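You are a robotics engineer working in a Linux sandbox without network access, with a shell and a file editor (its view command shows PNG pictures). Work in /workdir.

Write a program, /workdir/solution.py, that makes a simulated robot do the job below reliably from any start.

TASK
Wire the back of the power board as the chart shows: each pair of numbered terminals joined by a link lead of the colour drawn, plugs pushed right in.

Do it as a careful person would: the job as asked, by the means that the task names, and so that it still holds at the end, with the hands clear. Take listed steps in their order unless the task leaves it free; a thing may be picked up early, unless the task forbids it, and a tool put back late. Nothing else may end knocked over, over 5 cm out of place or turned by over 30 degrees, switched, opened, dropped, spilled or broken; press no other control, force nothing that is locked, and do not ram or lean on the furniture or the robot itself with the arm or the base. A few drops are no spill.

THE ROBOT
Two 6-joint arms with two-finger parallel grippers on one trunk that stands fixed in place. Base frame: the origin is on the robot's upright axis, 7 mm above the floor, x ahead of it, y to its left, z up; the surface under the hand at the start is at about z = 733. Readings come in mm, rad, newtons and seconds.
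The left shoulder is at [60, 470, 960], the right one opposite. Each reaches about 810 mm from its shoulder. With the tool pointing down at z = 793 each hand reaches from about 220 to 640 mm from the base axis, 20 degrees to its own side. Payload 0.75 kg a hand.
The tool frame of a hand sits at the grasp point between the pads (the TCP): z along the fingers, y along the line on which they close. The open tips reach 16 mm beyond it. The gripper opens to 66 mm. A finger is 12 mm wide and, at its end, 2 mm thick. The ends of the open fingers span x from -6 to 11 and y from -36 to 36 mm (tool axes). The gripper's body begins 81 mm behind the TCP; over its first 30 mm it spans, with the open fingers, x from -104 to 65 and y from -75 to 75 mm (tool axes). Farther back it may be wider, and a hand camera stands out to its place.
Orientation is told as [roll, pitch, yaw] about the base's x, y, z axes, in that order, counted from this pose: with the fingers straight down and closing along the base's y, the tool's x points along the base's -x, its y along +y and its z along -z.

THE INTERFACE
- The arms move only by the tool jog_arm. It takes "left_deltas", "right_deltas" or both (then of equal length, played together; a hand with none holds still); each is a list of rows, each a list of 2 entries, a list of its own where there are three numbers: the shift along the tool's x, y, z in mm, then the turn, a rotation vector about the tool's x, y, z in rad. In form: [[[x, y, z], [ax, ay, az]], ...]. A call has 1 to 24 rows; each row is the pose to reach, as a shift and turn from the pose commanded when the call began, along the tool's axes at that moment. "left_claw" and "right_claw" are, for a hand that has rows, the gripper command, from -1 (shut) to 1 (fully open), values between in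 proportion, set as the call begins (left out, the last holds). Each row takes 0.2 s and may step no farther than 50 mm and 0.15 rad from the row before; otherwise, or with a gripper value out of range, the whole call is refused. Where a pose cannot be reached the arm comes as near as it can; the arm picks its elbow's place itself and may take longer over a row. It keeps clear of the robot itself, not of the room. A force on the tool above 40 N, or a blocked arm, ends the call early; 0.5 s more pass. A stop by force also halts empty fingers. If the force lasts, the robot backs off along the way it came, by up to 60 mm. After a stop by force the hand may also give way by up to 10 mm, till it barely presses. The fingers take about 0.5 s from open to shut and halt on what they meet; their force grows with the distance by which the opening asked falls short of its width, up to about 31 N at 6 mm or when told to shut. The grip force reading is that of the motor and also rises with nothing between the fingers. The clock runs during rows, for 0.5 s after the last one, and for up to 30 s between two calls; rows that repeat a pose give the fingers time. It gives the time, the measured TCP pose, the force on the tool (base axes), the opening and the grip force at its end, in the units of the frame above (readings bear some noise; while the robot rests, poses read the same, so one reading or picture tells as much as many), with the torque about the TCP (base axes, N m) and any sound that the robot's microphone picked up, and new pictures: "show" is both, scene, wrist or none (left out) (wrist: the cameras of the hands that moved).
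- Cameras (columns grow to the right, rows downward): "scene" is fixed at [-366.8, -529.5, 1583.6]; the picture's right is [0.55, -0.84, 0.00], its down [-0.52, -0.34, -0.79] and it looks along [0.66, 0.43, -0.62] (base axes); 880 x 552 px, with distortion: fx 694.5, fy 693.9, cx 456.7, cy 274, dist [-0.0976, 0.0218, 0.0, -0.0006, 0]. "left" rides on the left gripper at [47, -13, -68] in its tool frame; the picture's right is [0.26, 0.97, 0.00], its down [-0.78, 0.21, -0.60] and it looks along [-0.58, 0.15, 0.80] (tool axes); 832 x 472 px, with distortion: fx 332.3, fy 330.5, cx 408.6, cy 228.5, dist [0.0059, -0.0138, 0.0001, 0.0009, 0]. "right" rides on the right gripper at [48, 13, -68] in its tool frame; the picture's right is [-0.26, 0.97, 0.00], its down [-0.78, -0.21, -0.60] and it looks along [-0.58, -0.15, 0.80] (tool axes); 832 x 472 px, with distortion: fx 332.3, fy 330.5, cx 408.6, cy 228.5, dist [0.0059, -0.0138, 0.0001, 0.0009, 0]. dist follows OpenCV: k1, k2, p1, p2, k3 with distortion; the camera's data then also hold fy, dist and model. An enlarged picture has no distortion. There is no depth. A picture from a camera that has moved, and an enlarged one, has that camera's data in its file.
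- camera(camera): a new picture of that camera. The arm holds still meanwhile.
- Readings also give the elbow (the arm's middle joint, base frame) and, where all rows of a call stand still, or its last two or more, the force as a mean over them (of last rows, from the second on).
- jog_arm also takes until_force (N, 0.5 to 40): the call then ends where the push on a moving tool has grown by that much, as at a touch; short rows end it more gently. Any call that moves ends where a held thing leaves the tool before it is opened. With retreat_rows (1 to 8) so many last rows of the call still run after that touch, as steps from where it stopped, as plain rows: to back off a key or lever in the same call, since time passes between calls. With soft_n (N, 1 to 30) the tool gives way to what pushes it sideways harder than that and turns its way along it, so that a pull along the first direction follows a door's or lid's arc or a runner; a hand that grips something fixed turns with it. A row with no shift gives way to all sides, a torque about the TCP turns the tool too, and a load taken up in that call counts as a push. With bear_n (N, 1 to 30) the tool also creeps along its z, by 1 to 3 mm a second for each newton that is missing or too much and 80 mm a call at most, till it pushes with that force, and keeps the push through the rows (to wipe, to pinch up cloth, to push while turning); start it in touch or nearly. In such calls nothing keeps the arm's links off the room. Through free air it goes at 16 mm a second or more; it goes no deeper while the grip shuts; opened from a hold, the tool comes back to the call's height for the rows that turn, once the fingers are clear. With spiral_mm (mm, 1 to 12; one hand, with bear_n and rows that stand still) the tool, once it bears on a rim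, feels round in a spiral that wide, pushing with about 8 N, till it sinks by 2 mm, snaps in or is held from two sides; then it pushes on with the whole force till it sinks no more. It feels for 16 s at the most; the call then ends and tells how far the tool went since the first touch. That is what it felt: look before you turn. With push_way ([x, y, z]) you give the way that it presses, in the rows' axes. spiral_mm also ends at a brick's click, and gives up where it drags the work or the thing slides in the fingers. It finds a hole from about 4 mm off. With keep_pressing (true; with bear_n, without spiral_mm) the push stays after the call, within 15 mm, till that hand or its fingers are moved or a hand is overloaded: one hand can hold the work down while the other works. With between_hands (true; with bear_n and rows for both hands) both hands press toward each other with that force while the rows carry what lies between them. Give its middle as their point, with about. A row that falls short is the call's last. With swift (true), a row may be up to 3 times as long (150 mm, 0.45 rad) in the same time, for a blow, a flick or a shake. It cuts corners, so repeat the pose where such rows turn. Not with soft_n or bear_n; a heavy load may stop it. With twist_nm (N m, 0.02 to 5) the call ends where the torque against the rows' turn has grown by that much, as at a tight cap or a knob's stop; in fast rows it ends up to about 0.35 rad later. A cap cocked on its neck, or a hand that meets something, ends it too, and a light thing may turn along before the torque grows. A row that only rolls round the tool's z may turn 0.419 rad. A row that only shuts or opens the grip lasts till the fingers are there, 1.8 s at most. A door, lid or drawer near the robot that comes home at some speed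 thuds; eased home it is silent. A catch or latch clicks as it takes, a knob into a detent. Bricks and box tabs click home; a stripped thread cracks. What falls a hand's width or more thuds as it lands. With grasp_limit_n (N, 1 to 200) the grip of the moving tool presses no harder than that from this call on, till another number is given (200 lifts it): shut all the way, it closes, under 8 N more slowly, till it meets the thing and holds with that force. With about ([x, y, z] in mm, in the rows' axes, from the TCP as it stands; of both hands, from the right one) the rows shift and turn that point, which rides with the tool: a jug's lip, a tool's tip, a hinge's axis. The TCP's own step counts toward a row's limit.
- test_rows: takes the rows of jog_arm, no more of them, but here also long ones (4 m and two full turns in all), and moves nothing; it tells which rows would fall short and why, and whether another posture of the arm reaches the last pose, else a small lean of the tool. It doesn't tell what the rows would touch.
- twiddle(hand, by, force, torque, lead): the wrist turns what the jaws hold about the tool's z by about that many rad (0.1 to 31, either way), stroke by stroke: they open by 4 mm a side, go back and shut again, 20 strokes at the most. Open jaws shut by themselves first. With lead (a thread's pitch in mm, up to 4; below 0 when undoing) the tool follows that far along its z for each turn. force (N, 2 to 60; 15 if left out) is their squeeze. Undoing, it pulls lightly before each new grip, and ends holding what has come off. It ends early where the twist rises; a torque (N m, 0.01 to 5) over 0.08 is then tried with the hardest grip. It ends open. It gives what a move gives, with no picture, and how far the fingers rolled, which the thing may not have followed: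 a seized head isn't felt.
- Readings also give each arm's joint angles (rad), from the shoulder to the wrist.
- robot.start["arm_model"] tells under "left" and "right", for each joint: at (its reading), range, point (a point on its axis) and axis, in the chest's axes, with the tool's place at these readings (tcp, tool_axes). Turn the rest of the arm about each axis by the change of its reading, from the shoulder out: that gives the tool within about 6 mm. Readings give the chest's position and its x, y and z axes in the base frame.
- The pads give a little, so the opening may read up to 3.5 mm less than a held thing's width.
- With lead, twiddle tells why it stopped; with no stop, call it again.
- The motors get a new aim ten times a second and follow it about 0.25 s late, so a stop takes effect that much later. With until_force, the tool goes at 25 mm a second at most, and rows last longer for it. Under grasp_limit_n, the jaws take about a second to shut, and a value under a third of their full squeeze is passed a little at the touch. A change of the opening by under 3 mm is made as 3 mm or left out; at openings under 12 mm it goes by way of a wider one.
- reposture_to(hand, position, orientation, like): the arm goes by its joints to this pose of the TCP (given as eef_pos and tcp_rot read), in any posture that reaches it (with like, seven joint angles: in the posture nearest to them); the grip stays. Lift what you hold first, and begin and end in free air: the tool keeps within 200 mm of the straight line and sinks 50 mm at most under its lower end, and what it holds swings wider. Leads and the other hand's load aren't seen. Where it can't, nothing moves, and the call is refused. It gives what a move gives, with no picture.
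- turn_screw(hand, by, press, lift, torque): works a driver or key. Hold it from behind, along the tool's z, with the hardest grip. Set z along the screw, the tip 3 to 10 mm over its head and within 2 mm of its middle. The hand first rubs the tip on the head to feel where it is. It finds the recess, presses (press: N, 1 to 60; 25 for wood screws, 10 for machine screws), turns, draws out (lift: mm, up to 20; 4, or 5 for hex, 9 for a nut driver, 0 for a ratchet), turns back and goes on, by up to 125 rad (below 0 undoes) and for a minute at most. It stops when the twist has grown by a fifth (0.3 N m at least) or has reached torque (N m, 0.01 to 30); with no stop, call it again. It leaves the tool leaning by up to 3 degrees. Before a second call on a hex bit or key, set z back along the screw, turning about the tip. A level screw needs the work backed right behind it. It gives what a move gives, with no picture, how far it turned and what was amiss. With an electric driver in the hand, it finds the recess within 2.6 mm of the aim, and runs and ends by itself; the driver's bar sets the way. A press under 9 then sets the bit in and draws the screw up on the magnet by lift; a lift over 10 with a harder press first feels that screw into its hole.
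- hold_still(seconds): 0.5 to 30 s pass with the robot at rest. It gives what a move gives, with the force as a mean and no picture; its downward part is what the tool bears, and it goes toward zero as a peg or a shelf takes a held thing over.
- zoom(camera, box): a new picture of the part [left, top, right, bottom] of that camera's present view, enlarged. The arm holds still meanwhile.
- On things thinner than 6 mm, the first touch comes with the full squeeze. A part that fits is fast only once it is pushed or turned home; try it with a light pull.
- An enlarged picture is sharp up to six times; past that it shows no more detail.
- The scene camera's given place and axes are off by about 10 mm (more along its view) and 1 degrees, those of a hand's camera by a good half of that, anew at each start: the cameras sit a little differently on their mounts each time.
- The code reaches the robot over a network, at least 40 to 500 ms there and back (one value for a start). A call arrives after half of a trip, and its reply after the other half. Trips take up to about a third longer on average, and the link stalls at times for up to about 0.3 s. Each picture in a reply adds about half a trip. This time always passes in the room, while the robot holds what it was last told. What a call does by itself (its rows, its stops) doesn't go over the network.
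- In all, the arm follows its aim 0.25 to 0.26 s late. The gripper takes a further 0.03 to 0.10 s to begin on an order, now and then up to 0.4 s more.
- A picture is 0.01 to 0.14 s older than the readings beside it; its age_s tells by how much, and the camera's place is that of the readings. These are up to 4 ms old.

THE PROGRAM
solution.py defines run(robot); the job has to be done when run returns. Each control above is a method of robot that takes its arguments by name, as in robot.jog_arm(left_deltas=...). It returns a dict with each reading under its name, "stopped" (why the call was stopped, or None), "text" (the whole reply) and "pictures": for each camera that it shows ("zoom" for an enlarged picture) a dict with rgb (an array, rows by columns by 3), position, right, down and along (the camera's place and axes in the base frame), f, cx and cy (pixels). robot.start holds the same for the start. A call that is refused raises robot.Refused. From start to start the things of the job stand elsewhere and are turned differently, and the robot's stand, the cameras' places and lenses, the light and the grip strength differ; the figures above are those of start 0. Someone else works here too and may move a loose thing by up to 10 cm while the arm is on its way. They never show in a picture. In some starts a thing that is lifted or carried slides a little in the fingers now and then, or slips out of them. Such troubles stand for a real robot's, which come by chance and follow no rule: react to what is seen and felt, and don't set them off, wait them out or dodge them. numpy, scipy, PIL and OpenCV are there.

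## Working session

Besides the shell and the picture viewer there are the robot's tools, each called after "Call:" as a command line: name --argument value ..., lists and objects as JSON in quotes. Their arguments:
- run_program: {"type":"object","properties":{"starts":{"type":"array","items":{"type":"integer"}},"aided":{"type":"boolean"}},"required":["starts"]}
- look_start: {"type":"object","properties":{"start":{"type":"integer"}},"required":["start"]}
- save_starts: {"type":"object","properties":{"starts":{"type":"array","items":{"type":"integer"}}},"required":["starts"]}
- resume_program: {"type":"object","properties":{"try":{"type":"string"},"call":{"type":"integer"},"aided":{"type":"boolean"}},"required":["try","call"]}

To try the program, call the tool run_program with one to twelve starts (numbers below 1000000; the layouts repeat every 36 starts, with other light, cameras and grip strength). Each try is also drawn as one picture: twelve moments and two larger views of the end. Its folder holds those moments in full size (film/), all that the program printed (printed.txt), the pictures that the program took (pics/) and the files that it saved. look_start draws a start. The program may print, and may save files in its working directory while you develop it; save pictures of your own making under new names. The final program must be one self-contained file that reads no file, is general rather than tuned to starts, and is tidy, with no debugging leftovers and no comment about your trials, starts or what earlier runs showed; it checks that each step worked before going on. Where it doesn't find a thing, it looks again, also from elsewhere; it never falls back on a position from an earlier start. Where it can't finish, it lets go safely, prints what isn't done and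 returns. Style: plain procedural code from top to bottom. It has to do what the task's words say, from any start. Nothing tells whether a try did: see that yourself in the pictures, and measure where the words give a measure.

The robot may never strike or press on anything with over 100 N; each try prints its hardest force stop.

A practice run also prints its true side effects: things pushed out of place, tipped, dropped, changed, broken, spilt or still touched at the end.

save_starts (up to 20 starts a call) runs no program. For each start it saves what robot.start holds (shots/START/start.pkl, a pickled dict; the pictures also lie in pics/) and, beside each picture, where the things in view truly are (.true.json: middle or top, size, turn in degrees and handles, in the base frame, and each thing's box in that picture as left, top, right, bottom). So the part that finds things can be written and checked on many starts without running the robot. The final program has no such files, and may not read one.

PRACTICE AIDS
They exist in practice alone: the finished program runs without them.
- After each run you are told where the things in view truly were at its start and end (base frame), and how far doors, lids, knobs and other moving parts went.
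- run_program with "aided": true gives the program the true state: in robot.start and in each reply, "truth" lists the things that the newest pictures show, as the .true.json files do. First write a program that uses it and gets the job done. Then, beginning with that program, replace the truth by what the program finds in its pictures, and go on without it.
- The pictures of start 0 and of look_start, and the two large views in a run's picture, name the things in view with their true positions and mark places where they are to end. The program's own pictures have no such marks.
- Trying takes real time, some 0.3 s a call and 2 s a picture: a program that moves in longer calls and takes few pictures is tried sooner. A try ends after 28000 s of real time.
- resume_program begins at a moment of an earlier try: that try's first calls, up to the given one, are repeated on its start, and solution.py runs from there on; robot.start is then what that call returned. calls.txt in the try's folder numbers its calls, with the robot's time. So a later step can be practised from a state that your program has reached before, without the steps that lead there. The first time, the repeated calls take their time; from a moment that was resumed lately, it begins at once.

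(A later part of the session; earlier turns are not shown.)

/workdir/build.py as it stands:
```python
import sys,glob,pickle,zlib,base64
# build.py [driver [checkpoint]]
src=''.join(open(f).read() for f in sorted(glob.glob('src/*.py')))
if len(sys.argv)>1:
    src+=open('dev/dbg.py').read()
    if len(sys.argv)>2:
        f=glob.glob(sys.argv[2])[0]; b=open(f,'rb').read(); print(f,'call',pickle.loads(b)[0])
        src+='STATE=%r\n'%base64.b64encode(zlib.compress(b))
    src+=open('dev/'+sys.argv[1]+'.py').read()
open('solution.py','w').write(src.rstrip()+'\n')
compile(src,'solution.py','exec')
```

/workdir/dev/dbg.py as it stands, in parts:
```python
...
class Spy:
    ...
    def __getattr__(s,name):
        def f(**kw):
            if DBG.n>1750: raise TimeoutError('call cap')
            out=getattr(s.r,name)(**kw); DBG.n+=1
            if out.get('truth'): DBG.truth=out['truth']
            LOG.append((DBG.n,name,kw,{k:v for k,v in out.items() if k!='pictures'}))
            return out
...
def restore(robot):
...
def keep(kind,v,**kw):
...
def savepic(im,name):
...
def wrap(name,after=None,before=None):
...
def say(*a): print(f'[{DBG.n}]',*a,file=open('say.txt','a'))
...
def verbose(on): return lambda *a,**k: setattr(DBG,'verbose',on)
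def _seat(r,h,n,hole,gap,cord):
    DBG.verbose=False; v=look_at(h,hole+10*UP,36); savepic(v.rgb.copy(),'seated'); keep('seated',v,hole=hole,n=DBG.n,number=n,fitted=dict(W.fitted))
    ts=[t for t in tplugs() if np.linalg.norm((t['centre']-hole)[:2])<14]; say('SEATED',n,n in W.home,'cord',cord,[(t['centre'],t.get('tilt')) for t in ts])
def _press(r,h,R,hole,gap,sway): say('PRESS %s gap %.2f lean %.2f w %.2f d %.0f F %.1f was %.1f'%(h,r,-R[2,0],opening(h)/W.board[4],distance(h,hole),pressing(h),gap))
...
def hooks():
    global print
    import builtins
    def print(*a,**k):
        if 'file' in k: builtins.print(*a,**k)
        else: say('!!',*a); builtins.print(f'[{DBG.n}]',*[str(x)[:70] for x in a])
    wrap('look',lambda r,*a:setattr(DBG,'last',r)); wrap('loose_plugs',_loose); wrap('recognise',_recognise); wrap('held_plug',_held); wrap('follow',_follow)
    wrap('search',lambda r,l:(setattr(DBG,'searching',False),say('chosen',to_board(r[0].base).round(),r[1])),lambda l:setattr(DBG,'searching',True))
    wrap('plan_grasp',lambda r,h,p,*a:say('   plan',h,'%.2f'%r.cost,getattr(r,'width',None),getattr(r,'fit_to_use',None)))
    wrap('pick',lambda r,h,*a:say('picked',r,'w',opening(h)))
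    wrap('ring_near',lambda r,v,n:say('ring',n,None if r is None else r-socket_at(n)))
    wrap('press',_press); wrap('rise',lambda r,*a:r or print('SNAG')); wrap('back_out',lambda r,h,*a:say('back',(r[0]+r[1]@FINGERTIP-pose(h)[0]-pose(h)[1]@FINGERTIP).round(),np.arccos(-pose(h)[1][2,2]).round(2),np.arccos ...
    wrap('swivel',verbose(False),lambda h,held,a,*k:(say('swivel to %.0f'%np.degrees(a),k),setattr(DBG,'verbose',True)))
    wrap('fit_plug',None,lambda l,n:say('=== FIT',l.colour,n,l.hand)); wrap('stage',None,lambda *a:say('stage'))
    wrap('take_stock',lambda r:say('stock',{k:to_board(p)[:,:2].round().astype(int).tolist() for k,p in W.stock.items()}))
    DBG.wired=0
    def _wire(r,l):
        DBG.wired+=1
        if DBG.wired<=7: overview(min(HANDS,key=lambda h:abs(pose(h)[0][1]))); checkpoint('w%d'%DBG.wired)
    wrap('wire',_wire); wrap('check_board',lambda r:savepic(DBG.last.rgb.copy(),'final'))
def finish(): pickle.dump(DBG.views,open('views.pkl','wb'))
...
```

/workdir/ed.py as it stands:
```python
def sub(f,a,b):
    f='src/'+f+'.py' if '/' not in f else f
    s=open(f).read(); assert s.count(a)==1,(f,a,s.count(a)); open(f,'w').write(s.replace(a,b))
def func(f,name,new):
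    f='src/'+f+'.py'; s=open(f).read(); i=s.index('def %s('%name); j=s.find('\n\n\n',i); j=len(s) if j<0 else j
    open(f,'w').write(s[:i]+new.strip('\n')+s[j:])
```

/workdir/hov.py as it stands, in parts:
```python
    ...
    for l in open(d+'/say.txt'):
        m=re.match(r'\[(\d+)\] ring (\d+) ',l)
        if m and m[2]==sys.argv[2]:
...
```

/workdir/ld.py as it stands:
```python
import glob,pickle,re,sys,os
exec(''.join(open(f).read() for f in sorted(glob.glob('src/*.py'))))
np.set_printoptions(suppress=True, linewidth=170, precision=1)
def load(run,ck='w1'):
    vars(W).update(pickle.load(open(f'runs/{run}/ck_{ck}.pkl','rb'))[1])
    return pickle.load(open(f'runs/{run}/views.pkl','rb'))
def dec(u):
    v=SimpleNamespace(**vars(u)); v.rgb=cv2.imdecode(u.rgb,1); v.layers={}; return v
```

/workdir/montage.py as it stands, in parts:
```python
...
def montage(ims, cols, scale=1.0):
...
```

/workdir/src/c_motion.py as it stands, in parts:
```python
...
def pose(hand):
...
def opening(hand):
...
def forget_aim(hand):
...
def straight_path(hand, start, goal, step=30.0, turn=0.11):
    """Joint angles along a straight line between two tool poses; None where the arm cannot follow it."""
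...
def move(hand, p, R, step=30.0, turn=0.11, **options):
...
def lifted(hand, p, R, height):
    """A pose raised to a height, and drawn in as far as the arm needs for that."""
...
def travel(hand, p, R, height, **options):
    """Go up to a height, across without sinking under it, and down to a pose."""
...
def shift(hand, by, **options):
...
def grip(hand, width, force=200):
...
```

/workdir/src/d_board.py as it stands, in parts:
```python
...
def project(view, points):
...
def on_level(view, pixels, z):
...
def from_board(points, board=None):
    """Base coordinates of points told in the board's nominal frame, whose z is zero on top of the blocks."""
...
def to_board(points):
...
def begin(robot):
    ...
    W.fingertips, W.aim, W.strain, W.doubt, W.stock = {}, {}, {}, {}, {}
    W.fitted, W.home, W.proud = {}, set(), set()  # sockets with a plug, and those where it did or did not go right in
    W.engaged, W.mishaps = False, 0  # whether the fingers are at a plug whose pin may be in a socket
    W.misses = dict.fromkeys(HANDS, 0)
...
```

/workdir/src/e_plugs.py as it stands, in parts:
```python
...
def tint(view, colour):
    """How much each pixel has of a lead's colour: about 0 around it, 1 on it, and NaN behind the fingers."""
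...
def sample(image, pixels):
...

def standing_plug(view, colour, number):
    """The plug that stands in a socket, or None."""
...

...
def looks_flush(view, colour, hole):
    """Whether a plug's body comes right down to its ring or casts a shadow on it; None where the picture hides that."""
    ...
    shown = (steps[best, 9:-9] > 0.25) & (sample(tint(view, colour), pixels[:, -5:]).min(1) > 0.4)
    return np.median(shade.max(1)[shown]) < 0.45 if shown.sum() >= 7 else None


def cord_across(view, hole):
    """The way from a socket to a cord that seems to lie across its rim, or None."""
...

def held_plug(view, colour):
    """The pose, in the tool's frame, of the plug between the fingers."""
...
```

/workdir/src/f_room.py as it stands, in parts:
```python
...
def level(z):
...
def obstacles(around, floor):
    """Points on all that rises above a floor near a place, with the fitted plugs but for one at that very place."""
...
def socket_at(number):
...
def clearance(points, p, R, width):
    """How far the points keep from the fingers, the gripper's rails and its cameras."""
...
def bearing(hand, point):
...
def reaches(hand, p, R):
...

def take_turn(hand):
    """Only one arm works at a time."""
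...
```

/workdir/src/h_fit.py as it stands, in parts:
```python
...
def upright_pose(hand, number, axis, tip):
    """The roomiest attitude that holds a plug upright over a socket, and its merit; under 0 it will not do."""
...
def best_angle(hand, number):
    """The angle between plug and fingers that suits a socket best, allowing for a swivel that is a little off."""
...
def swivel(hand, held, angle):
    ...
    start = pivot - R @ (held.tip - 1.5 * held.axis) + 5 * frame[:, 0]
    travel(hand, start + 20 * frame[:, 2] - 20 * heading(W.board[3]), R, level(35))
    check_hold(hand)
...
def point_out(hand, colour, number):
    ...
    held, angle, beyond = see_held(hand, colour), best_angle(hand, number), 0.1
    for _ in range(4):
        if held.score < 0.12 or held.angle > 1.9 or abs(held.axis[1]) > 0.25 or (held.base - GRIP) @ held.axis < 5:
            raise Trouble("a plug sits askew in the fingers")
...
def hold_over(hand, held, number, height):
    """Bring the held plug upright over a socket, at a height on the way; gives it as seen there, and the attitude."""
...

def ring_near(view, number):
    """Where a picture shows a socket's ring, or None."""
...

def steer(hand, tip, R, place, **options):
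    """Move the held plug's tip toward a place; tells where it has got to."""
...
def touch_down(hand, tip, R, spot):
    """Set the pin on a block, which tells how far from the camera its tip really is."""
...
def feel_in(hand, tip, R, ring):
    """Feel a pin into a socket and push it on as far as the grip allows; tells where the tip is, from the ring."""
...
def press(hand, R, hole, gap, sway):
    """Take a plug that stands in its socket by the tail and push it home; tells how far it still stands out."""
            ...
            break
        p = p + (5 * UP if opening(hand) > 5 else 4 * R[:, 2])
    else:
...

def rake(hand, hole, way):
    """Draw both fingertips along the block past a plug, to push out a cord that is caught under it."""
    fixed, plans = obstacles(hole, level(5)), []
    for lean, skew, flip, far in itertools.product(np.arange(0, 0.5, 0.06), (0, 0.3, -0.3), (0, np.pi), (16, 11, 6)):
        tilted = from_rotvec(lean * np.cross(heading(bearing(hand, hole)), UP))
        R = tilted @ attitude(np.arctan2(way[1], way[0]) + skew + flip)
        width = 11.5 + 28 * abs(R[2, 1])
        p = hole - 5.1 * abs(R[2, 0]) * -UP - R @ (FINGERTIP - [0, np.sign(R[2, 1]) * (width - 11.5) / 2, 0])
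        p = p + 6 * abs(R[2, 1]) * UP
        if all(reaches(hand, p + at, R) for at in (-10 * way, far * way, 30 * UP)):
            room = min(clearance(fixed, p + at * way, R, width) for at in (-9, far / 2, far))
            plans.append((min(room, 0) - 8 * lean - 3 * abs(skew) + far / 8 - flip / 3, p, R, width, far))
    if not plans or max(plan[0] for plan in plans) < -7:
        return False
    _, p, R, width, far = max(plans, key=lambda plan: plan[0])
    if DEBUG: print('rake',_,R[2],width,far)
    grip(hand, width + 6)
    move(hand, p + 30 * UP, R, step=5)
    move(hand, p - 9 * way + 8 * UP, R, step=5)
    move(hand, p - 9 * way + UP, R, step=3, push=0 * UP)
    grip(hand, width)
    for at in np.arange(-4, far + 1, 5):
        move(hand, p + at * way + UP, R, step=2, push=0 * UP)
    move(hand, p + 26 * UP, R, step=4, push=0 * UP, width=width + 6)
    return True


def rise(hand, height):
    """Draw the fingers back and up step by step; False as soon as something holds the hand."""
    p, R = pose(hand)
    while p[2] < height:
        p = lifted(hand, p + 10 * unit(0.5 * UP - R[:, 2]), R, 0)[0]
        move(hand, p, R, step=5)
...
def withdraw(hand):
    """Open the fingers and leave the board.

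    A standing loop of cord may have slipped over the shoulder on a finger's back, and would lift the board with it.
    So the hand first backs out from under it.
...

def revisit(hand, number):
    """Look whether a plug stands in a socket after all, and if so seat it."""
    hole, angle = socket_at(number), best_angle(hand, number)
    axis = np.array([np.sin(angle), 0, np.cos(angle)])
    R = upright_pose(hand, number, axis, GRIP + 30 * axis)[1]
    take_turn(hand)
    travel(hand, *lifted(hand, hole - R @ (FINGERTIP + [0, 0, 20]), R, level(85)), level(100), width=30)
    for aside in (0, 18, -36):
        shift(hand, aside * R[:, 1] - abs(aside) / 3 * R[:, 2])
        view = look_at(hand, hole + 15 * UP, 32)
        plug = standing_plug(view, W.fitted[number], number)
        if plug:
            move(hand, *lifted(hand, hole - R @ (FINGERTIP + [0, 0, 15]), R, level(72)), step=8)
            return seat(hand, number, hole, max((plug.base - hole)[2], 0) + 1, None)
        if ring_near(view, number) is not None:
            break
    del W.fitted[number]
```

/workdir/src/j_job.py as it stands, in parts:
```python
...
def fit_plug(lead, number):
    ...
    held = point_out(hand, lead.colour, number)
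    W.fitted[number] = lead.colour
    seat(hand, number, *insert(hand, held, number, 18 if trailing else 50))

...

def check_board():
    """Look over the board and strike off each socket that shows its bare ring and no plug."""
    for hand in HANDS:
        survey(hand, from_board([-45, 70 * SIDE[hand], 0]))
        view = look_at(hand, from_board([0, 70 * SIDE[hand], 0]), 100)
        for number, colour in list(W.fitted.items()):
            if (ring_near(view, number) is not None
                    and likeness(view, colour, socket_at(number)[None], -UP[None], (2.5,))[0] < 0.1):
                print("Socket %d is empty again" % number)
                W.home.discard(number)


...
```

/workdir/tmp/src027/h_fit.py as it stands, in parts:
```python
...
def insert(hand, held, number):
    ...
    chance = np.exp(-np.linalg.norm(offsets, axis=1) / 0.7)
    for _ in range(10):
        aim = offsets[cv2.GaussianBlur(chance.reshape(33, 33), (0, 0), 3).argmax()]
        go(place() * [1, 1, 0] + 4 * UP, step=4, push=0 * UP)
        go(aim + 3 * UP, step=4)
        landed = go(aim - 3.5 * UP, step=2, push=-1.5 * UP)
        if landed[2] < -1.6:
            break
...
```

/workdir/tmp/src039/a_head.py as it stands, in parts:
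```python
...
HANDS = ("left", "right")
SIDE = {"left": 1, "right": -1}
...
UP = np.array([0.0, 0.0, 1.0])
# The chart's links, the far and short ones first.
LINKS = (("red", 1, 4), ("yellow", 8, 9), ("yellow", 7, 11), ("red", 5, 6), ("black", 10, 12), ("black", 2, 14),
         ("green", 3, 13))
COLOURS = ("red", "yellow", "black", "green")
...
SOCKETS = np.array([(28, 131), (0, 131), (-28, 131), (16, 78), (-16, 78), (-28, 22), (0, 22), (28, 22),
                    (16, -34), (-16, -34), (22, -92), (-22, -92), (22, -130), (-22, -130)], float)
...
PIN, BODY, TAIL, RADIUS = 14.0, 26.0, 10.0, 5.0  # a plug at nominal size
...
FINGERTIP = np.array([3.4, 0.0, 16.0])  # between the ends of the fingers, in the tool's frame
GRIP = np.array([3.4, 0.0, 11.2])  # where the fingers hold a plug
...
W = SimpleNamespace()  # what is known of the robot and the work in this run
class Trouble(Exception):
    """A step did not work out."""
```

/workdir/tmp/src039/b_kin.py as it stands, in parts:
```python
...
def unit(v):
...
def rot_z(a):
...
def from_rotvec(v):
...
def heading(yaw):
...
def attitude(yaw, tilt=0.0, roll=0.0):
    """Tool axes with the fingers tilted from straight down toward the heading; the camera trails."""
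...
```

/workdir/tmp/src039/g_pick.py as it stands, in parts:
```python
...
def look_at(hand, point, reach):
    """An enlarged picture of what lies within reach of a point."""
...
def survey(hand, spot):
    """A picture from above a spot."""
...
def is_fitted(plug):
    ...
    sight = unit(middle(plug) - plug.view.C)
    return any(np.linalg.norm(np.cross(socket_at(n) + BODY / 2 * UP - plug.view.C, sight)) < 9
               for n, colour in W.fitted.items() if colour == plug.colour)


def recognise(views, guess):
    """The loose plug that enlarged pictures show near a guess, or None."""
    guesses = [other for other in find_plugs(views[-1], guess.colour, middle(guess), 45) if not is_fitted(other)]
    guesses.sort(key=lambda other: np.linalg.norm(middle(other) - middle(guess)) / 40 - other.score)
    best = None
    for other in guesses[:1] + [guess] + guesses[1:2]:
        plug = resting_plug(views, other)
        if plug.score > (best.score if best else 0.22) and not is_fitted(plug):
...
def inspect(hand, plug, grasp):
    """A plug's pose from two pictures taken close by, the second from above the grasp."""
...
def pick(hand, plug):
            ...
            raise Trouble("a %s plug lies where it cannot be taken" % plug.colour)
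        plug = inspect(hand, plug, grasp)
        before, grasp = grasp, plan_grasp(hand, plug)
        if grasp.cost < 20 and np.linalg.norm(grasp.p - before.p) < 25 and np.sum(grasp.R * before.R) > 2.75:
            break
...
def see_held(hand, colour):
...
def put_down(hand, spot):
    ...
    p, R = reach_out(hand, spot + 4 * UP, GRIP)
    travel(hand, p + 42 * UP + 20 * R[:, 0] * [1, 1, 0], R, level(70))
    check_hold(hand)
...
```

View /workdir/tmp/m.png

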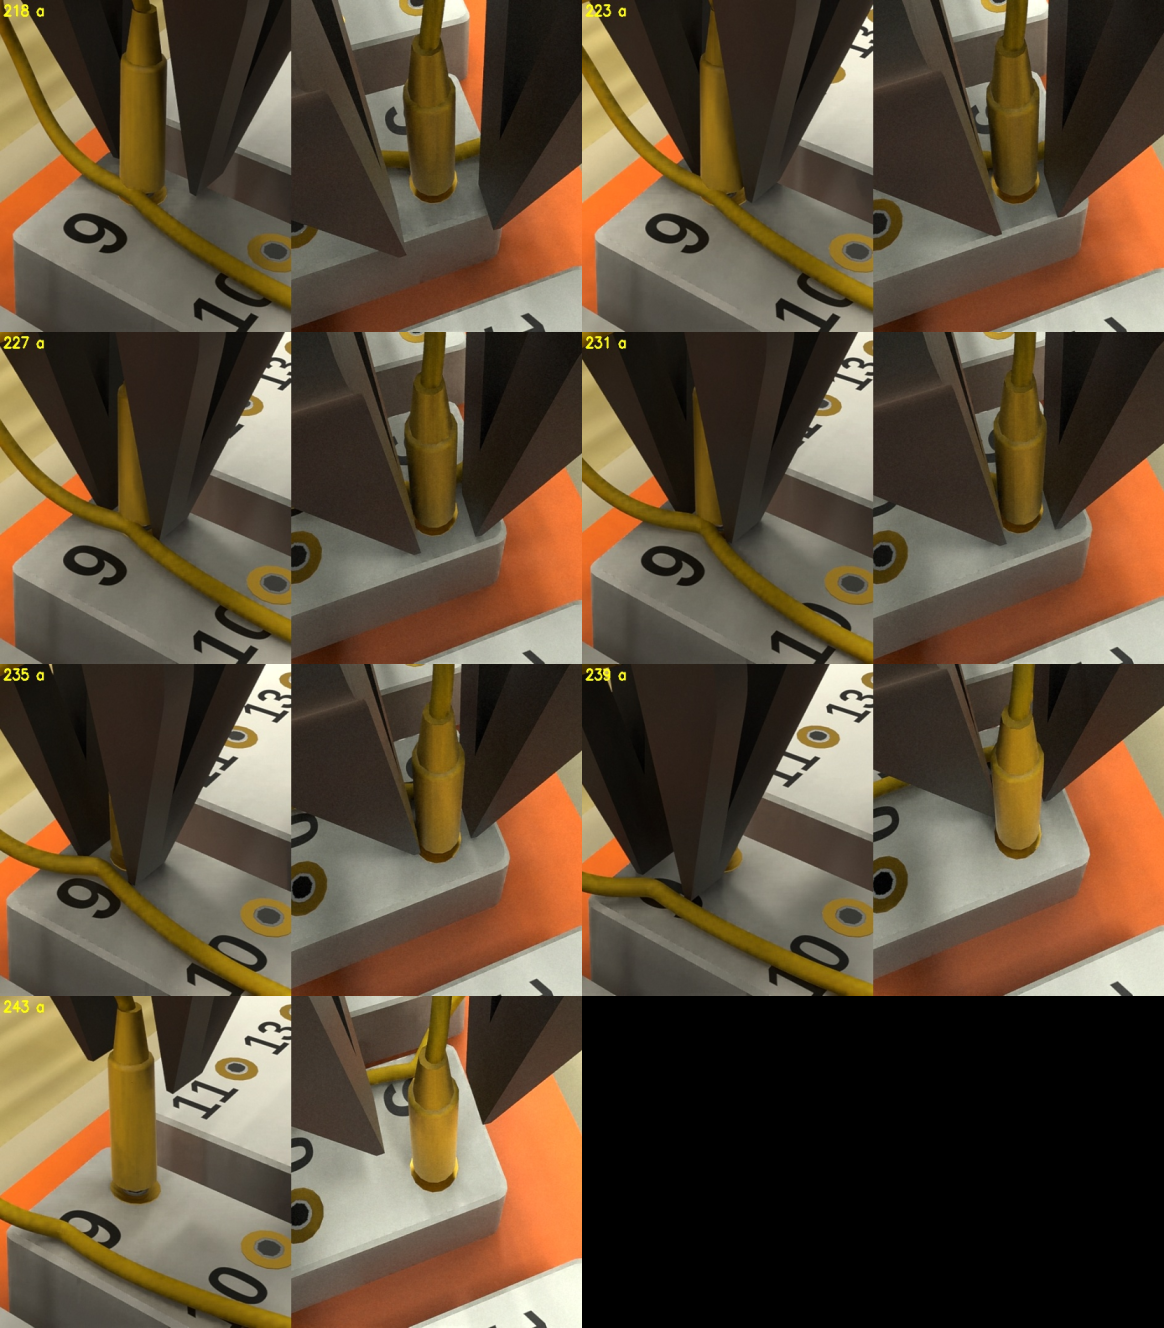

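```bash
cd /workdir && cat > /tmp/e1.py <<'E'
from ed import *
sub('a_head','''("red", 5, 6), ("black", 10, 12), ("black", 2, 14),
         ("green", 3, 13))''','''("red", 5, 6), ("green", 3, 13), ("black", 2, 14),
         ("black", 10, 12))''')
func('h_fit','insert','''
def sweep(hand, tip, R, ring, way):
    """Push a cord off a socket with the held plug's pin: along a way, or against it if there is more room."""
    fixed, near = obstacles(ring, level(5)), np.cross(way, UP) * np.sign(np.cross(way, UP) @ R[:, 0])

    def free(at):
        return (np.linalg.norm((fixed - at)[:, :2], axis=1).min(initial=50) > RADIUS + 2
                and clearance(fixed, at - R @ tip, R, 9) > 1 and reaches(hand, at - R @ tip, R))

    lines = [[ring + 1.5 * UP + back * near + sign * far * way for far in range(-8, 29, 4)]
             for sign in (1, -1) for back in (8, -8)]
    lines = [list(itertools.takewhile(free, line)) for line in lines]
    line = lines[np.argmax([len(line) - rank for rank, line in enumerate(lines)])]
    if len(line) > 3:
        tip = touch_down(hand, tip, R, ring - 6.5 * way)
        steer(hand, tip, R, ring - 6.5 * way + 6 * UP, step=4, push=0 * UP)
        for at in (line[0] + 5 * UP, line[0], line[-1], line[-2] + 8 * UP):
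            steer(hand, tip, R, at, step=3)


def clear_socket(hand, held, number, height):
    """Hold a plug over a socket with no cord across it, if that can be had.

    Gives the plug as seen there, the hand's attitude, the socket's ring and a way from it that is free of cords.
    """
    for sign in (1, 1, -1, 0):
        held, R = hold_over(hand, held, number, height)
        ring = ring_near(held.view, number)
        ring = socket_at(number) if ring is None else ring
        cord = cord_across(held.view, ring)
        if cord is None or not sign:
            return held, R, ring, unit(R[:, 0] * [1, 1, 0]) if cord is None else -cord
        sweep(hand, held.tip, R, ring, sign * cord)


def insert(hand, held, number, height):
    """Get the held plug's pin well into a socket; tells where the socket was felt and how far the plug stands out."""
    for attempt in range(3):
        held, R, ring, beside = clear_socket(hand, held, number, height)
        tip = touch_down(hand, held.tip, R, ring + 6.5 * rot_z(2.1 * attempt) @ beside)
        W.engaged, W.fitted[number] = True, held.colour
        landed = feel_in(hand, tip, R, ring)
        if landed[2] < -4.5:
            # A plug that folds over in the fingers lets the hand sink too, but takes it aside.
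            seen = see_held(hand, held.colour) if np.linalg.norm(landed[:2]) > 2.5 else held
            if seen.score < 0.25 or seen.axis @ held.axis > np.cos(0.3):
                return ring + landed * [1, 1, 0], W.board[4] * PIN + landed[2]
            held = seen
        shift(hand, (12 - landed[2]) * UP, step=4)
        W.engaged = False
        del W.fitted[number]
    raise Trouble("the pin did not go in")
''')
sub('h_fit','''    for _ in range(4):
        grip(hand, 15)''','''    back = unit(R[:, 0] * [1, 1, 0])
    for grope in (5 * back - 2 * UP, -10 * back, 5 * back - 4 * UP, 4 * back, 0):
        grip(hand, 15)''')
sub('h_fit','''(5 * UP if opening(hand) > 5 else 4 * R[:, 2])''','''(5 * UP if opening(hand) > 5 else -4 * UP if opening(hand) > 1.2 else grope)''')
func('h_fit','rake','''
def rake(hand, hole, way):
    """Draw both fingertips along the block past a plug, to push out a cord that is caught under it."""
    fixed, was, plans = obstacles(hole, level(5)), pose(hand), []
    for lean, skew, flip in itertools.product(np.arange(0, 0.5, 0.06), (0, 0.3, -0.3), (0, np.pi)):
        R = (from_rotvec(lean * np.cross(heading(bearing(hand, hole)), UP))
             @ attitude(np.arctan2(way[1], way[0]) + skew + flip))
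        width = 11.5 + 28 * abs(R[2, 1])
        p = hole + np.abs(R[2, :2]) @ [5.1, 6] * UP - R @ (FINGERTIP - [0, 14 * R[2, 1], 0])
        if straight_path(hand, was, (p + 30 * UP, R)) is None or not reaches(hand, p - 8 * way, R):
            continue
        for far in (15, 11, 7):
            room = min(clearance(fixed, p + at * way, R, width) for at in (-8, far / 2, far))
            if room > -2 and reaches(hand, p + far * way, R):
                merit = min(room, 1) - 8 * lean - 3 * abs(skew) + far / 8 + 0.4 * np.sum(R * was[1])
                plans.append((merit, p, R, width, far))
    if not plans:
        return
    _, p, R, width, far = max(plans, key=lambda plan: plan[0])
    grip(hand, width + 6)
    move(hand, p + 30 * UP, R, step=5)
    move(hand, p - 8 * way + 8 * UP, R, step=5)
    move(hand, p - 8 * way - UP, R, step=3, push=0 * UP)
    skim = p + np.clip((pose(hand)[0] - p)[2] + 0.6, 0.3, 2.5) * UP
    move(hand, skim - 8 * way, R, step=1, push=0 * UP, width=width)
    for at in range(-1, far + 1, 4):
        move(hand, skim + at * way, R, step=2, push=0 * UP)
        if np.linalg.norm(W.reading[hand + "_wrist_force"]) > 25:
            break
    move(hand, p + 30 * UP, R, step=4, push=0 * UP, width=width + 6)
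    move(hand, *was, step=5)
''')
func('h_fit','seat','''
def seat(hand, number, hole, gap):
    """Push a plug that stands in its socket right in, raking from under it a cord that keeps it out."""
    R, raked = pose(hand)[1], []
    W.engaged = True
    for attempt in range(5):
        felt = press(hand, R, hole, gap, 6 if attempt else 3)
        W.pressed.add(number)
        gap = (gap + felt) / 2 if attempt and felt > gap - 1.5 else felt
        view = look_at(hand, hole + 6 * UP, 30)
        if gap < {True: 2.8, None: 1.5, False: 0.8 if attempt else -9}[looks_flush(view, W.fitted[number], hole)]:
            W.home.add(number)
            break
        way = cord_under(view, hole, raked)
        if attempt == 4 or (attempt > 1 and way is None):
            W.proud.add(number)
            break
        if way is not None and gap < 4.5:
            raked.append(way)
            rake(hand, hole, way)
    withdraw(hand)
''')
func('h_fit','revisit','''
def revisit(hand, number):
    """Look whether a plug stands in a socket after all, and if so seat it."""
    hole, angle = socket_at(number), best_angle(hand, number)
    axis = np.array([np.sin(angle), 0, np.cos(angle)])
    R = upright_pose(hand, number, axis, GRIP + 30 * axis)[1]
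    take_turn(hand)
    travel(hand, *lifted(hand, hole - R @ (FINGERTIP + [0, 0, 20]), R, level(85)), level(100), width=30)
    for aside in (0, 18, -36):
        shift(hand, aside * R[:, 1] - abs(aside) / 3 * R[:, 2])
        view = look_at(hand, hole + 15 * UP, 32)
        plug = standing_plug(view, W.fitted[number], number)
        if plug or is_bare(view, number):
            break
    if plug or (number in W.pressed and not is_bare(view, number)):
        move(hand, *lifted(hand, hole - R @ (FINGERTIP + [0, 0, 15]), R, level(72)), step=8)
        seat(hand, number, hole, max((plug.base - hole)[2], 0) + 1 if plug else 2)
    else:
        W.pressed.discard(number)
        del W.fitted[number]
''')
s=open('src/h_fit.py').read(); i=s.index('def ring_near'); j=s.index('def steer'); rn=s[i:j]; open('src/h_fit.py','w').write(s[:i]+s[j:])
sub('e_plugs','def standing_plug(',rn+'''def is_bare(view, number):
    """Whether a picture plainly shows a socket with nothing in it: brass all round its hole, and none in the middle."""
    ring = ring_near(view, number)
    if ring is None:
        return False
    places = ring + np.array([0.7, 4.2, 7.5])[:, None, None] * [heading(k * np.pi / 6) for k in range(12)]
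    red, green, blue = np.log(sample(view.rgb.astype(np.float32), project(view, places)) + 12).T
    middle, brass, block = np.sort(np.minimum(red, green + 0.15) - blue, 0).T
    return brass[2] > max(middle[-2], block[8]) + 0.25


def standing_plug(''')
sub('e_plugs','''    return np.median(shade.max(1)[shown]) < 0.45 if shown.sum() >= 7 else None
''','''    return bool(np.median(shade.max(1)[shown]) < 0.45) if shown.sum() >= 7 and sight[2] > -0.9 else None
''')
sub('e_plugs','def held_plug(','''def cord_under(view, hole, ruled_out):
    """The way from a plug to a cord that runs in under its body, unlike some ways ruled out; or None."""
    turn, bend, along = np.mgrid[0:6.2:0.15, -0.3:0.61:0.15, -12:12.1:1].reshape(3, -1, 25)
    places = (4.2 + bend * np.maximum(np.abs(along) - 3, 0) + 1j * along) * np.exp(1j * turn)
    points = hole + np.stack([places.real, places.imag, 1.8 + 0 * turn], 2)
    sight = unit((hole - view.C) * [1, 1, 0])
    hidden = (np.abs(places) < 6.5) | (((points - hole) @ sight > 0) & (np.abs(np.cross(points - hole, sight)[..., 2]) < 6.5))
    tints = np.array([sample(tint(view, colour), project(view, points)) for colour in COLOURS])
    scores = np.nansum(np.where(hidden, 0, np.clip(5 * (tints - 0.55), -1, 1)), 2).max(0)
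    for way in ruled_out:
        scores[np.cos(turn[:, 0] - np.arctan2(way[1], way[0])) > 0.9] -= 3
    best = scores > max(scores.max() - 1.5, 2.5)
    return heading(np.angle(np.exp(1j * turn[best, 0]).sum())) if best.any() else None


def held_plug(''')
sub('d_board','''    W.fitted, W.home, W.proud = {}, set(), set()  # sockets with a plug, and those where it did or did not go right in
''','''    W.fitted = {}  # the colour of the plug in each socket that has one
    W.pressed, W.home, W.proud = set(), set(), set()  # sockets where it was pushed, and did or did not go right in
''')
sub('j_job','''    W.fitted[number] = lead.colour
    seat(''','''    seat(''')
func('j_job','check_board','''
def check_board():
    """Look over the board for sockets that have lost their plugs."""
    for hand in HANDS:
        survey(hand, from_board([-45, 70 * SIDE[hand], 0]))
        view = look_at(hand, from_board([0, 70 * SIDE[hand], 0]), 100)
        for number in W.fitted:
            if is_bare(view, number):
                print("Socket %d is empty again" % number)
                W.home.discard(number)
''')
sub('j_job','''        for _ in range(10):
            if number in W.home | W.proud:
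                break
            try:
                if number in W.fitted:
                    revisit(''','''        revisits = 0
        for _ in range(10):
            if number in W.home | W.proud or (number in W.pressed and revisits > 1):
                break
            try:
                if number in W.fitted:
                    revisits += number in W.pressed
                    revisit(''')
sub('f_room','def take_turn(','''def crossing_level(hand, goal, least):
    """The level at which to carry a plug to a place: above the standing cords, if the way leads over the board."""
    x, y, _ = to_board(np.linspace(pose(hand)[0], goal, 20)).T
    return level(140 if W.fitted and np.any((np.abs(x) < 50) & (np.abs(y) < 140)) else least)


def take_turn(''')
sub('h_fit','R, level(35))','R, crossing_level(hand, start, 35))')
sub('g_pick','R, level(70))','R, crossing_level(hand, p, 70))')
sub('g_pick','''    return any(np.linalg.norm(np.cross(socket_at(n) + BODY / 2 * UP - plug.view.C, sight)) < 9
               for n, colour in W.fitted.items() if colour == plug.colour)
''','''    return any(np.linalg.norm(np.cross(socket_at(n) + BODY / 2 * UP - plug.view.C, sight)) < 9
               for n, colour in W.fitted.items() if colour == plug.colour)


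def check_loose(plug):
    """Pulling at a plug that stands in a socket would lift the board."""
    offsets = np.linalg.norm((from_board(SOCKETS) - plug.base)[:, :2], axis=1)
    if offsets.min() < 6 and plug.axis[2] < -0.9:
        W.fitted.setdefault(int(offsets.argmin()) + 1, plug.colour)
        raise Trouble("a plug that seemed loose stands in a socket")
''')
sub('g_pick','''        plug = inspect(hand, plug, grasp)
''','''        plug = inspect(hand, plug, grasp)
        check_loose(plug)
''')
sub('dev/dbg.py',"def _seat(r,h,n,hole,gap,cord):\n    DBG.verbose=False; v=look_at(h,hole+10*UP,36); savepic(v.rgb.copy(),'seated'); keep('seated',v,hole=hole,n=DBG.n,number=n,fitted=dict(W.fitted))","""def _flush(r,v,c,hole):
    n=int(np.linalg.norm(from_board(SOCKETS)-hole,axis=1).argmin())+1; savepic(v.rgb.copy(),'seated'); keep('seated',v,hole=hole,n=DBG.n,number=n,fitted=dict(W.fitted)); say('FLUSH',n,r)
def _seat(r,h,n,hole,gap):
    DBG.verbose=False""")
sub('dev/dbg.py',"n in W.home,'cord',cord,","n in W.home,")
sub('dev/dbg.py',"wrap('rake',lambda r,h,R,hole,w:print('rake',r));","wrap('rake',None,lambda h,hole,w:print('rake',w[:2])); wrap('sweep',None,lambda h,t,R,ring,w:print('sweep',w[:2])); wrap('looks_flush',_flush); wrap('feel_in',lambda r,*a:say('LANDED',r));")
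sub('dev/dbg.py',"DBG.n>1750","DBG.n>2200")
E
PYTHONPATH=. python3 /tmp/e1.py && cat > t57.py <<'E'
exec(open('ld.py').read())
from montage import montage
ims=[]; bare=[0,0,0]; fb=[]; cu=[]; tot=0
for run in [d[5:] for d in sorted(glob.glob('runs/039_*'))]:
    E=load(run); rings={int(m[1]):int(m[2]) for l in open(f'runs/{run}/say.txt') for m in [re.match(r'\[(\d+)\] ring (\d+) ',l)] if m}
    for e in E:
        if e[1]=='held' and e[4]['n'] in rings:
            v=dec(e[2]); n=rings[e[4]['n']]; bare[0]+=1; bare[1]+=ring_near(v,n) is not None; bare[2]+=is_bare(v,n)
            if (run,n)==('039_start13',13): print('13:13',cord_across(v,ring_near(v,n))); ims.append(v.rgb[::-1,::-1,::-1][:,180:-180].copy())
        if e[1] in('seated','end','standing'):
            v=dec(e[2]); n=e[4]['number']; tot+=1
            if is_bare(v,n): fb.append((run[9:],e[1],n))
            if e[1]=='seated':
                hole=e[4]['hole']; w=cord_under(v,hole,[])
                if w is not None:
                    im=v.rgb.copy(); cv2.arrowedLine(im,*[tuple(project(v,x).astype(int)) for x in (hole,hole+14*w)],(0,255,255),2); c=project(v,hole).astype(int)
                    im=cv2.getRectSubPix(im,(280,280),tuple(map(float,c)))[::-1,::-1,::-1].copy(); cv2.putText(im,f'{run[9:]}:{n}',(3,20),0,.7,(255,255,0),2); ims.append(im)
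print(bare,tot,fb); cv2.imwrite('tmp/m.png',montage([cv2.resize(i,(230,230)) for i in ims],6,1))
E
OMP_NUM_THREADS=1 python3 t57.py
```

```text
13:13 None
[173, 165, np.int64(159)] 349 [('11', 'end', 7), ('7', 'standing', 5)]
```

View /workdir/tmp/m.png

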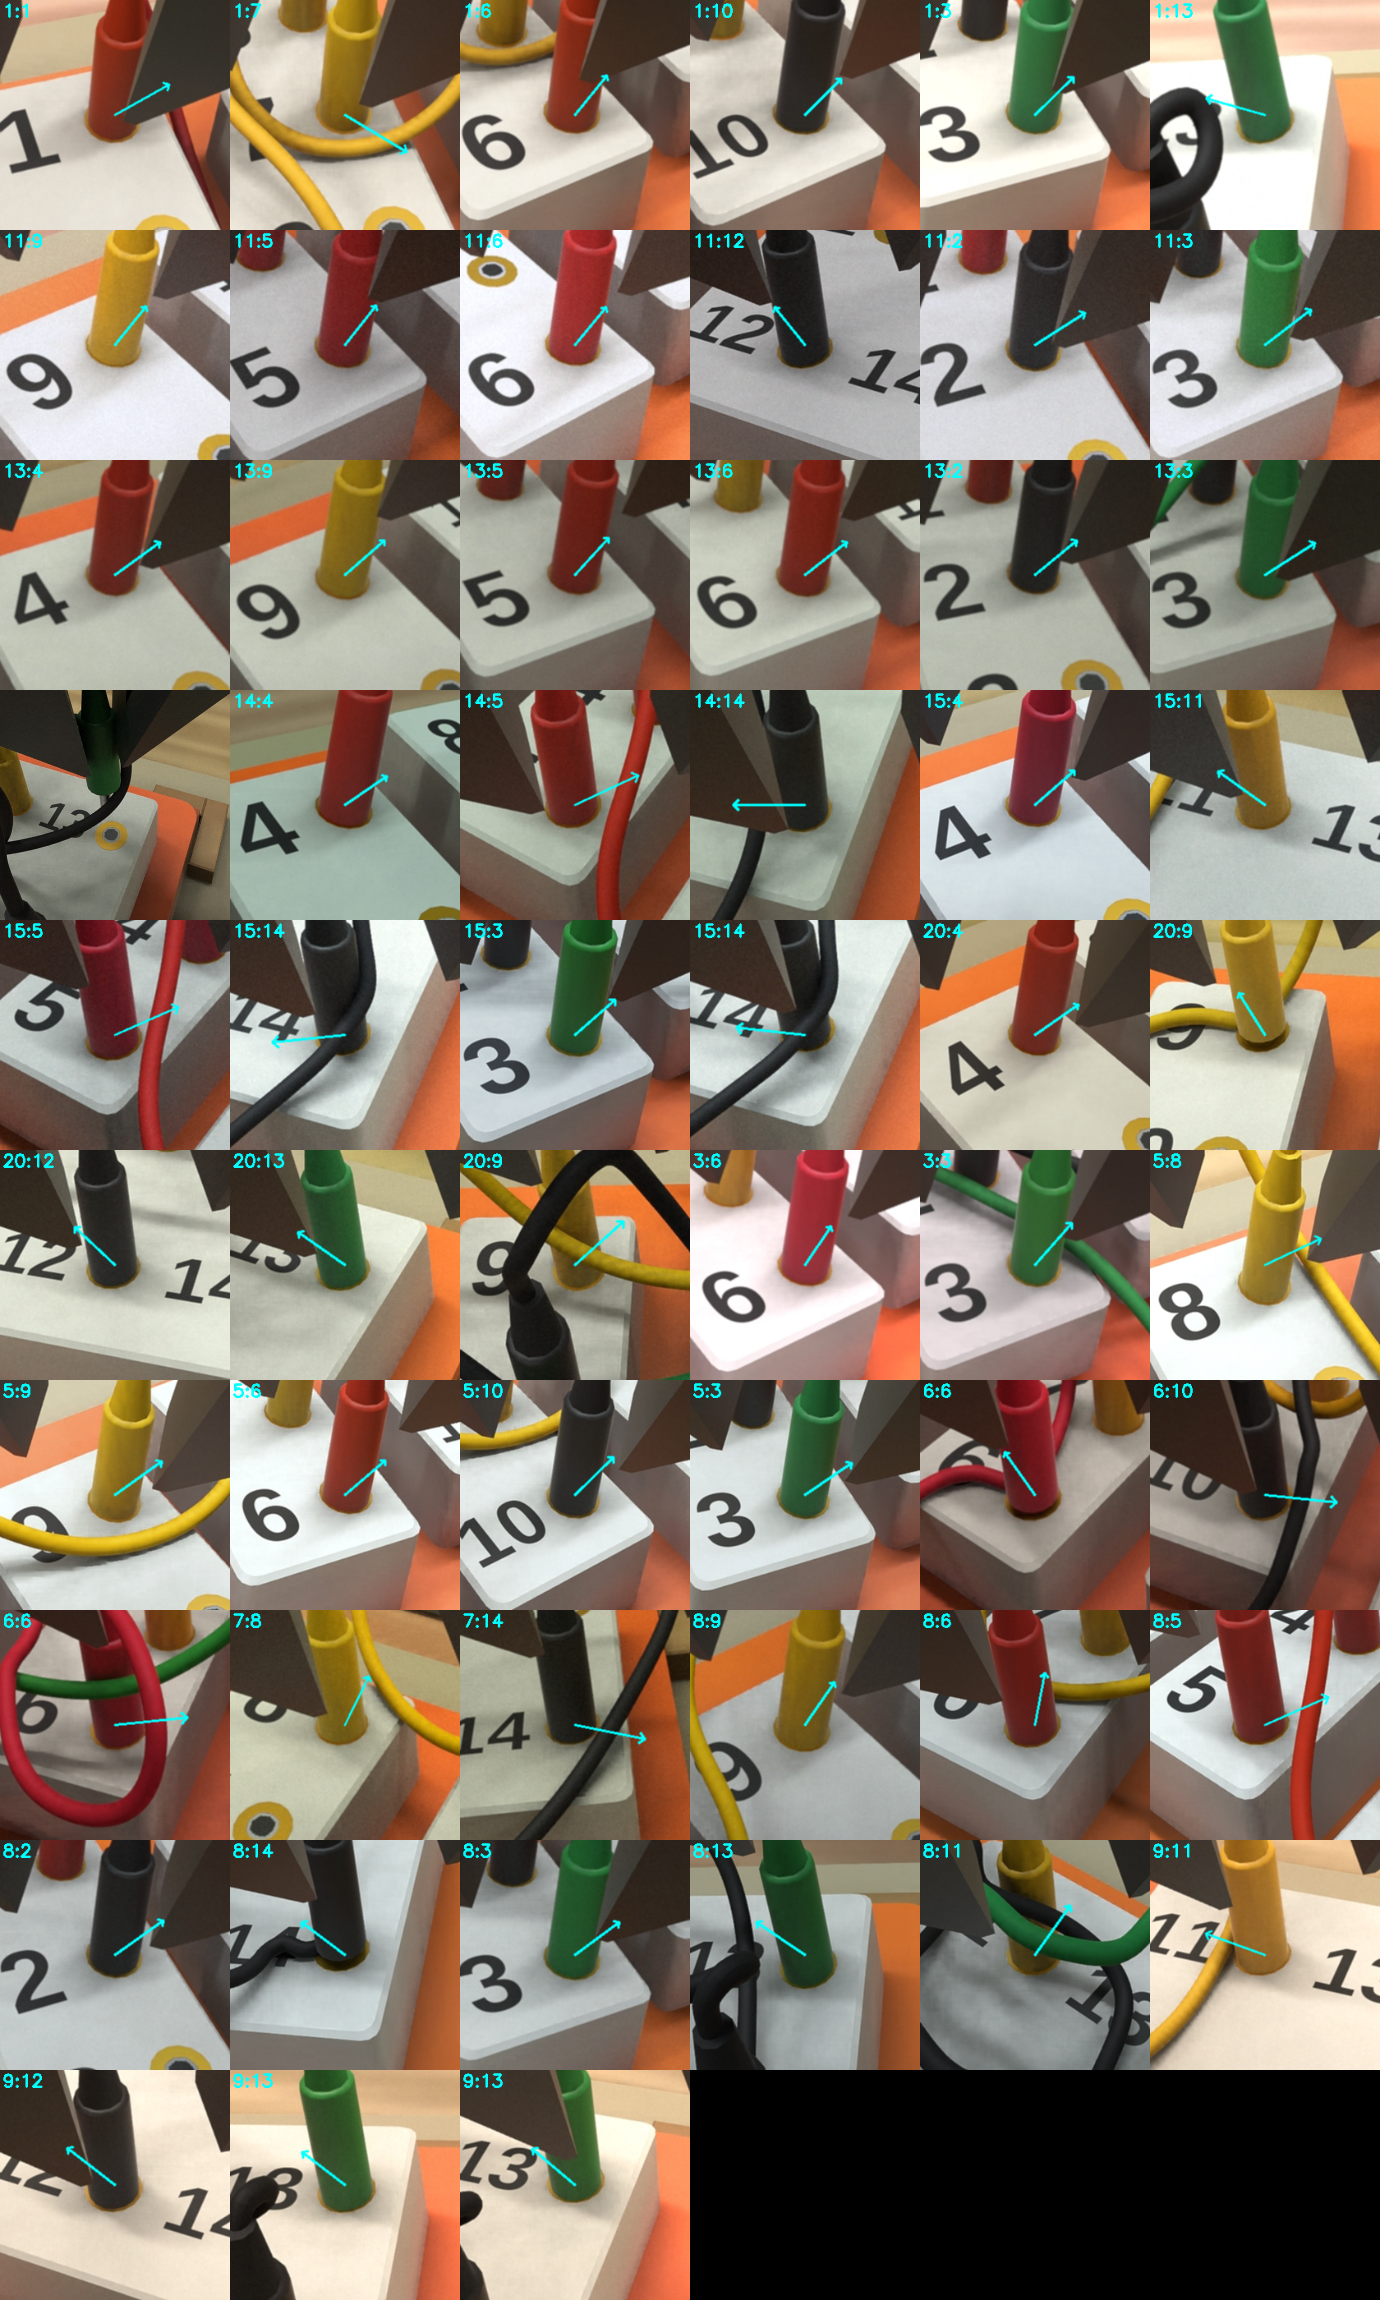

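```bash
cd /workdir && cat > /tmp/e1.py <<'E'
from ed import *
func('e_plugs','cord_across','''
def cord_across(view, hole):
    """The way from a socket to a cord that seems to lie or hang across its rim, or None."""
    turn, off, along = np.mgrid[0:6.2:0.2, 0:6.1:0.75, -8:8.1:1].reshape(3, -1, 17)
    for height, share in ((2, 1), (9, 0.6)):
        places = (share * off + 1j * along) * np.exp(1j * turn)
        pixels = project(view, hole + np.stack([places.real, places.imag, height + 0 * off], 2))
        covered = np.any([np.nan_to_num(sample(tint(view, colour), pixels)).min(1) > 0.55 for colour in COLOURS], 0)
        if covered.any():
            return unit((on_level(view, pixels[covered, 8], hole[2] + 2) - hole).sum(0) * [1, 1, 0] + [1e-6, 0, 0])
    return None
''')
func('e_plugs','cord_under','''
def cord_under(view, hole, ruled_out):
    """The way from a plug to a cord that runs in under its body, unlike some ways ruled out; or None."""
    turn, bend, along = np.mgrid[0:6.2:0.15, -0.3:0.61:0.15, -15:15.1:1].reshape(3, -1, 31)
    sight = np.exp(1j * np.arctan2(*(hole - view.C)[1::-1]))
    tints = []
    for aside in (-3.3, 3.3, 0):
        places = (4.2 + aside + bend * np.maximum(np.abs(along) - 3, 0) + 1j * along) * np.exp(1j * turn)
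        pixels = project(view, hole + np.stack([places.real, places.imag, 1.8 + 0 * turn], 2))
        tints.append([sample(tint(view, colour), pixels) for colour in set(W.fitted.values())])
    hidden = (np.abs(places) < 7) | (((places / sight).real > 0) & (np.abs((places / sight).imag) < 7))
    ridge = np.minimum(np.array(tints[2]) - 0.55, tints[2] - np.fmax(tints[0], tints[1]))
    scores = np.nansum(np.where(hidden, 0, np.clip(5 * ridge, -0.5, 1)), 2).max(0)
    for way in ruled_out:
        scores[np.cos(turn[:, 0] - np.arctan2(way[1], way[0])) > 0.9] -= 2
    best = scores > max(scores.max() - 1.5, 2)
    return heading(np.angle(np.exp(1j * turn[best, 0]).sum())) if best.any() else None
''')
E
PYTHONPATH=. python3 /tmp/e1.py && cat > t57.py <<'E'
exec(open('ld.py').read())
from montage import montage
ims=[[],[]]
def crop(v,hole,w,t):
    im=(v.rgb*(220/np.percentile(v.rgb,90))).clip(0,255).astype(np.uint8); cv2.arrowedLine(im,*[tuple(project(v,x).astype(int)) for x in (hole,hole+14*w)],(0,255,255),3); c=project(v,hole).astype(int)
    im=cv2.getRectSubPix(im,(300,300),tuple(map(float,c)))[::-1,::-1,::-1].copy(); cv2.putText(im,t,(3,28),0,1,(255,255,0),2); return cv2.resize(im,(150,150))
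for run in [d[5:] for d in sorted(glob.glob('runs/039_*'))]:
    E=load(run); rings={int(m[1]):int(m[2]) for l in open(f'runs/{run}/say.txt') for m in [re.match(r'\[(\d+)\] ring (\d+) ',l)] if m}
    for e in E:
        if e[1]=='held' and e[4]['n'] in rings:
            v=dec(e[2]); n=rings[e[4]['n']]; r=ring_near(v,n); r=socket_at(n) if r is None else r; w=cord_across(v,r)
            if w is not None: ims[0].append(crop(v,r,w,f'{run[9:]}:{n}'))
        if e[1]=='seated':
            v=dec(e[2]); n=e[4]['number']; W.fitted=e[4]['fitted']; hole=e[4]['hole']; w=cord_under(v,hole,[])
            if w is not None: ims[1].append(crop(v,hole,w,f'{run[9:]}:{n}'))
print([len(i) for i in ims]); cv2.imwrite('tmp/m.png',montage(ims[0]+ims[1],10,1))
E
OMP_NUM_THREADS=1 python3 t57.py
```

```text
[19, 35]
```

View /workdir/tmp/m.png

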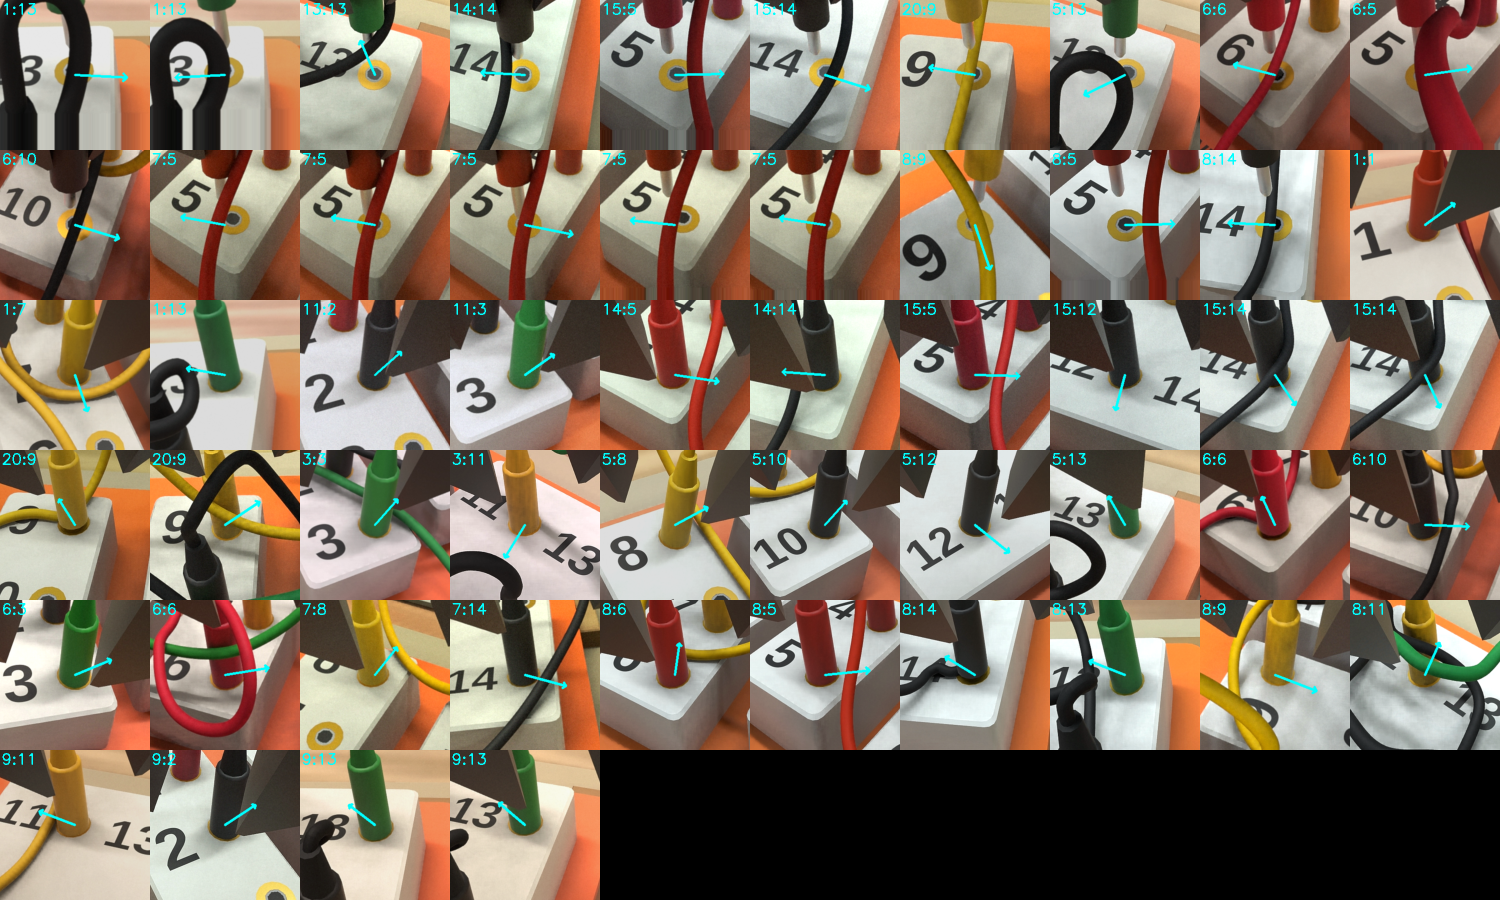

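```bash
cd /workdir && cat > /tmp/e1.py <<'E'
from ed import *
sub('e_plugs','''            return unit((on_level(view, pixels[covered, 8], hole[2] + 2) - hole).sum(0) * [1, 1, 0] + [1e-6, 0, 0])
''','''            way = heading(np.angle(np.exp(2j * turn[covered, 0]).sum()) / 2)
            return way if (on_level(view, pixels[covered, 8], hole[2] + 2) - hole).sum(0) @ way > 0 else -way
''')
E
PYTHONPATH=. python3 /tmp/e1.py; cat > dev/e22.py <<'E'
def run(robot):
    restore(robot); hooks(); W.pressed=set(W.home); h,N,col='right',9,'yellow'
    for k in HANDS: forget_aim(k)
    W.fitted[N]=col; seat(h,N,socket_at(N)+[.3,-.8,0],3); finish()
E
python3 build.py e22 runs/039_start20/ck_w1.pkl
```

```text
runs/039_start20/ck_w1.pkl call 200
```

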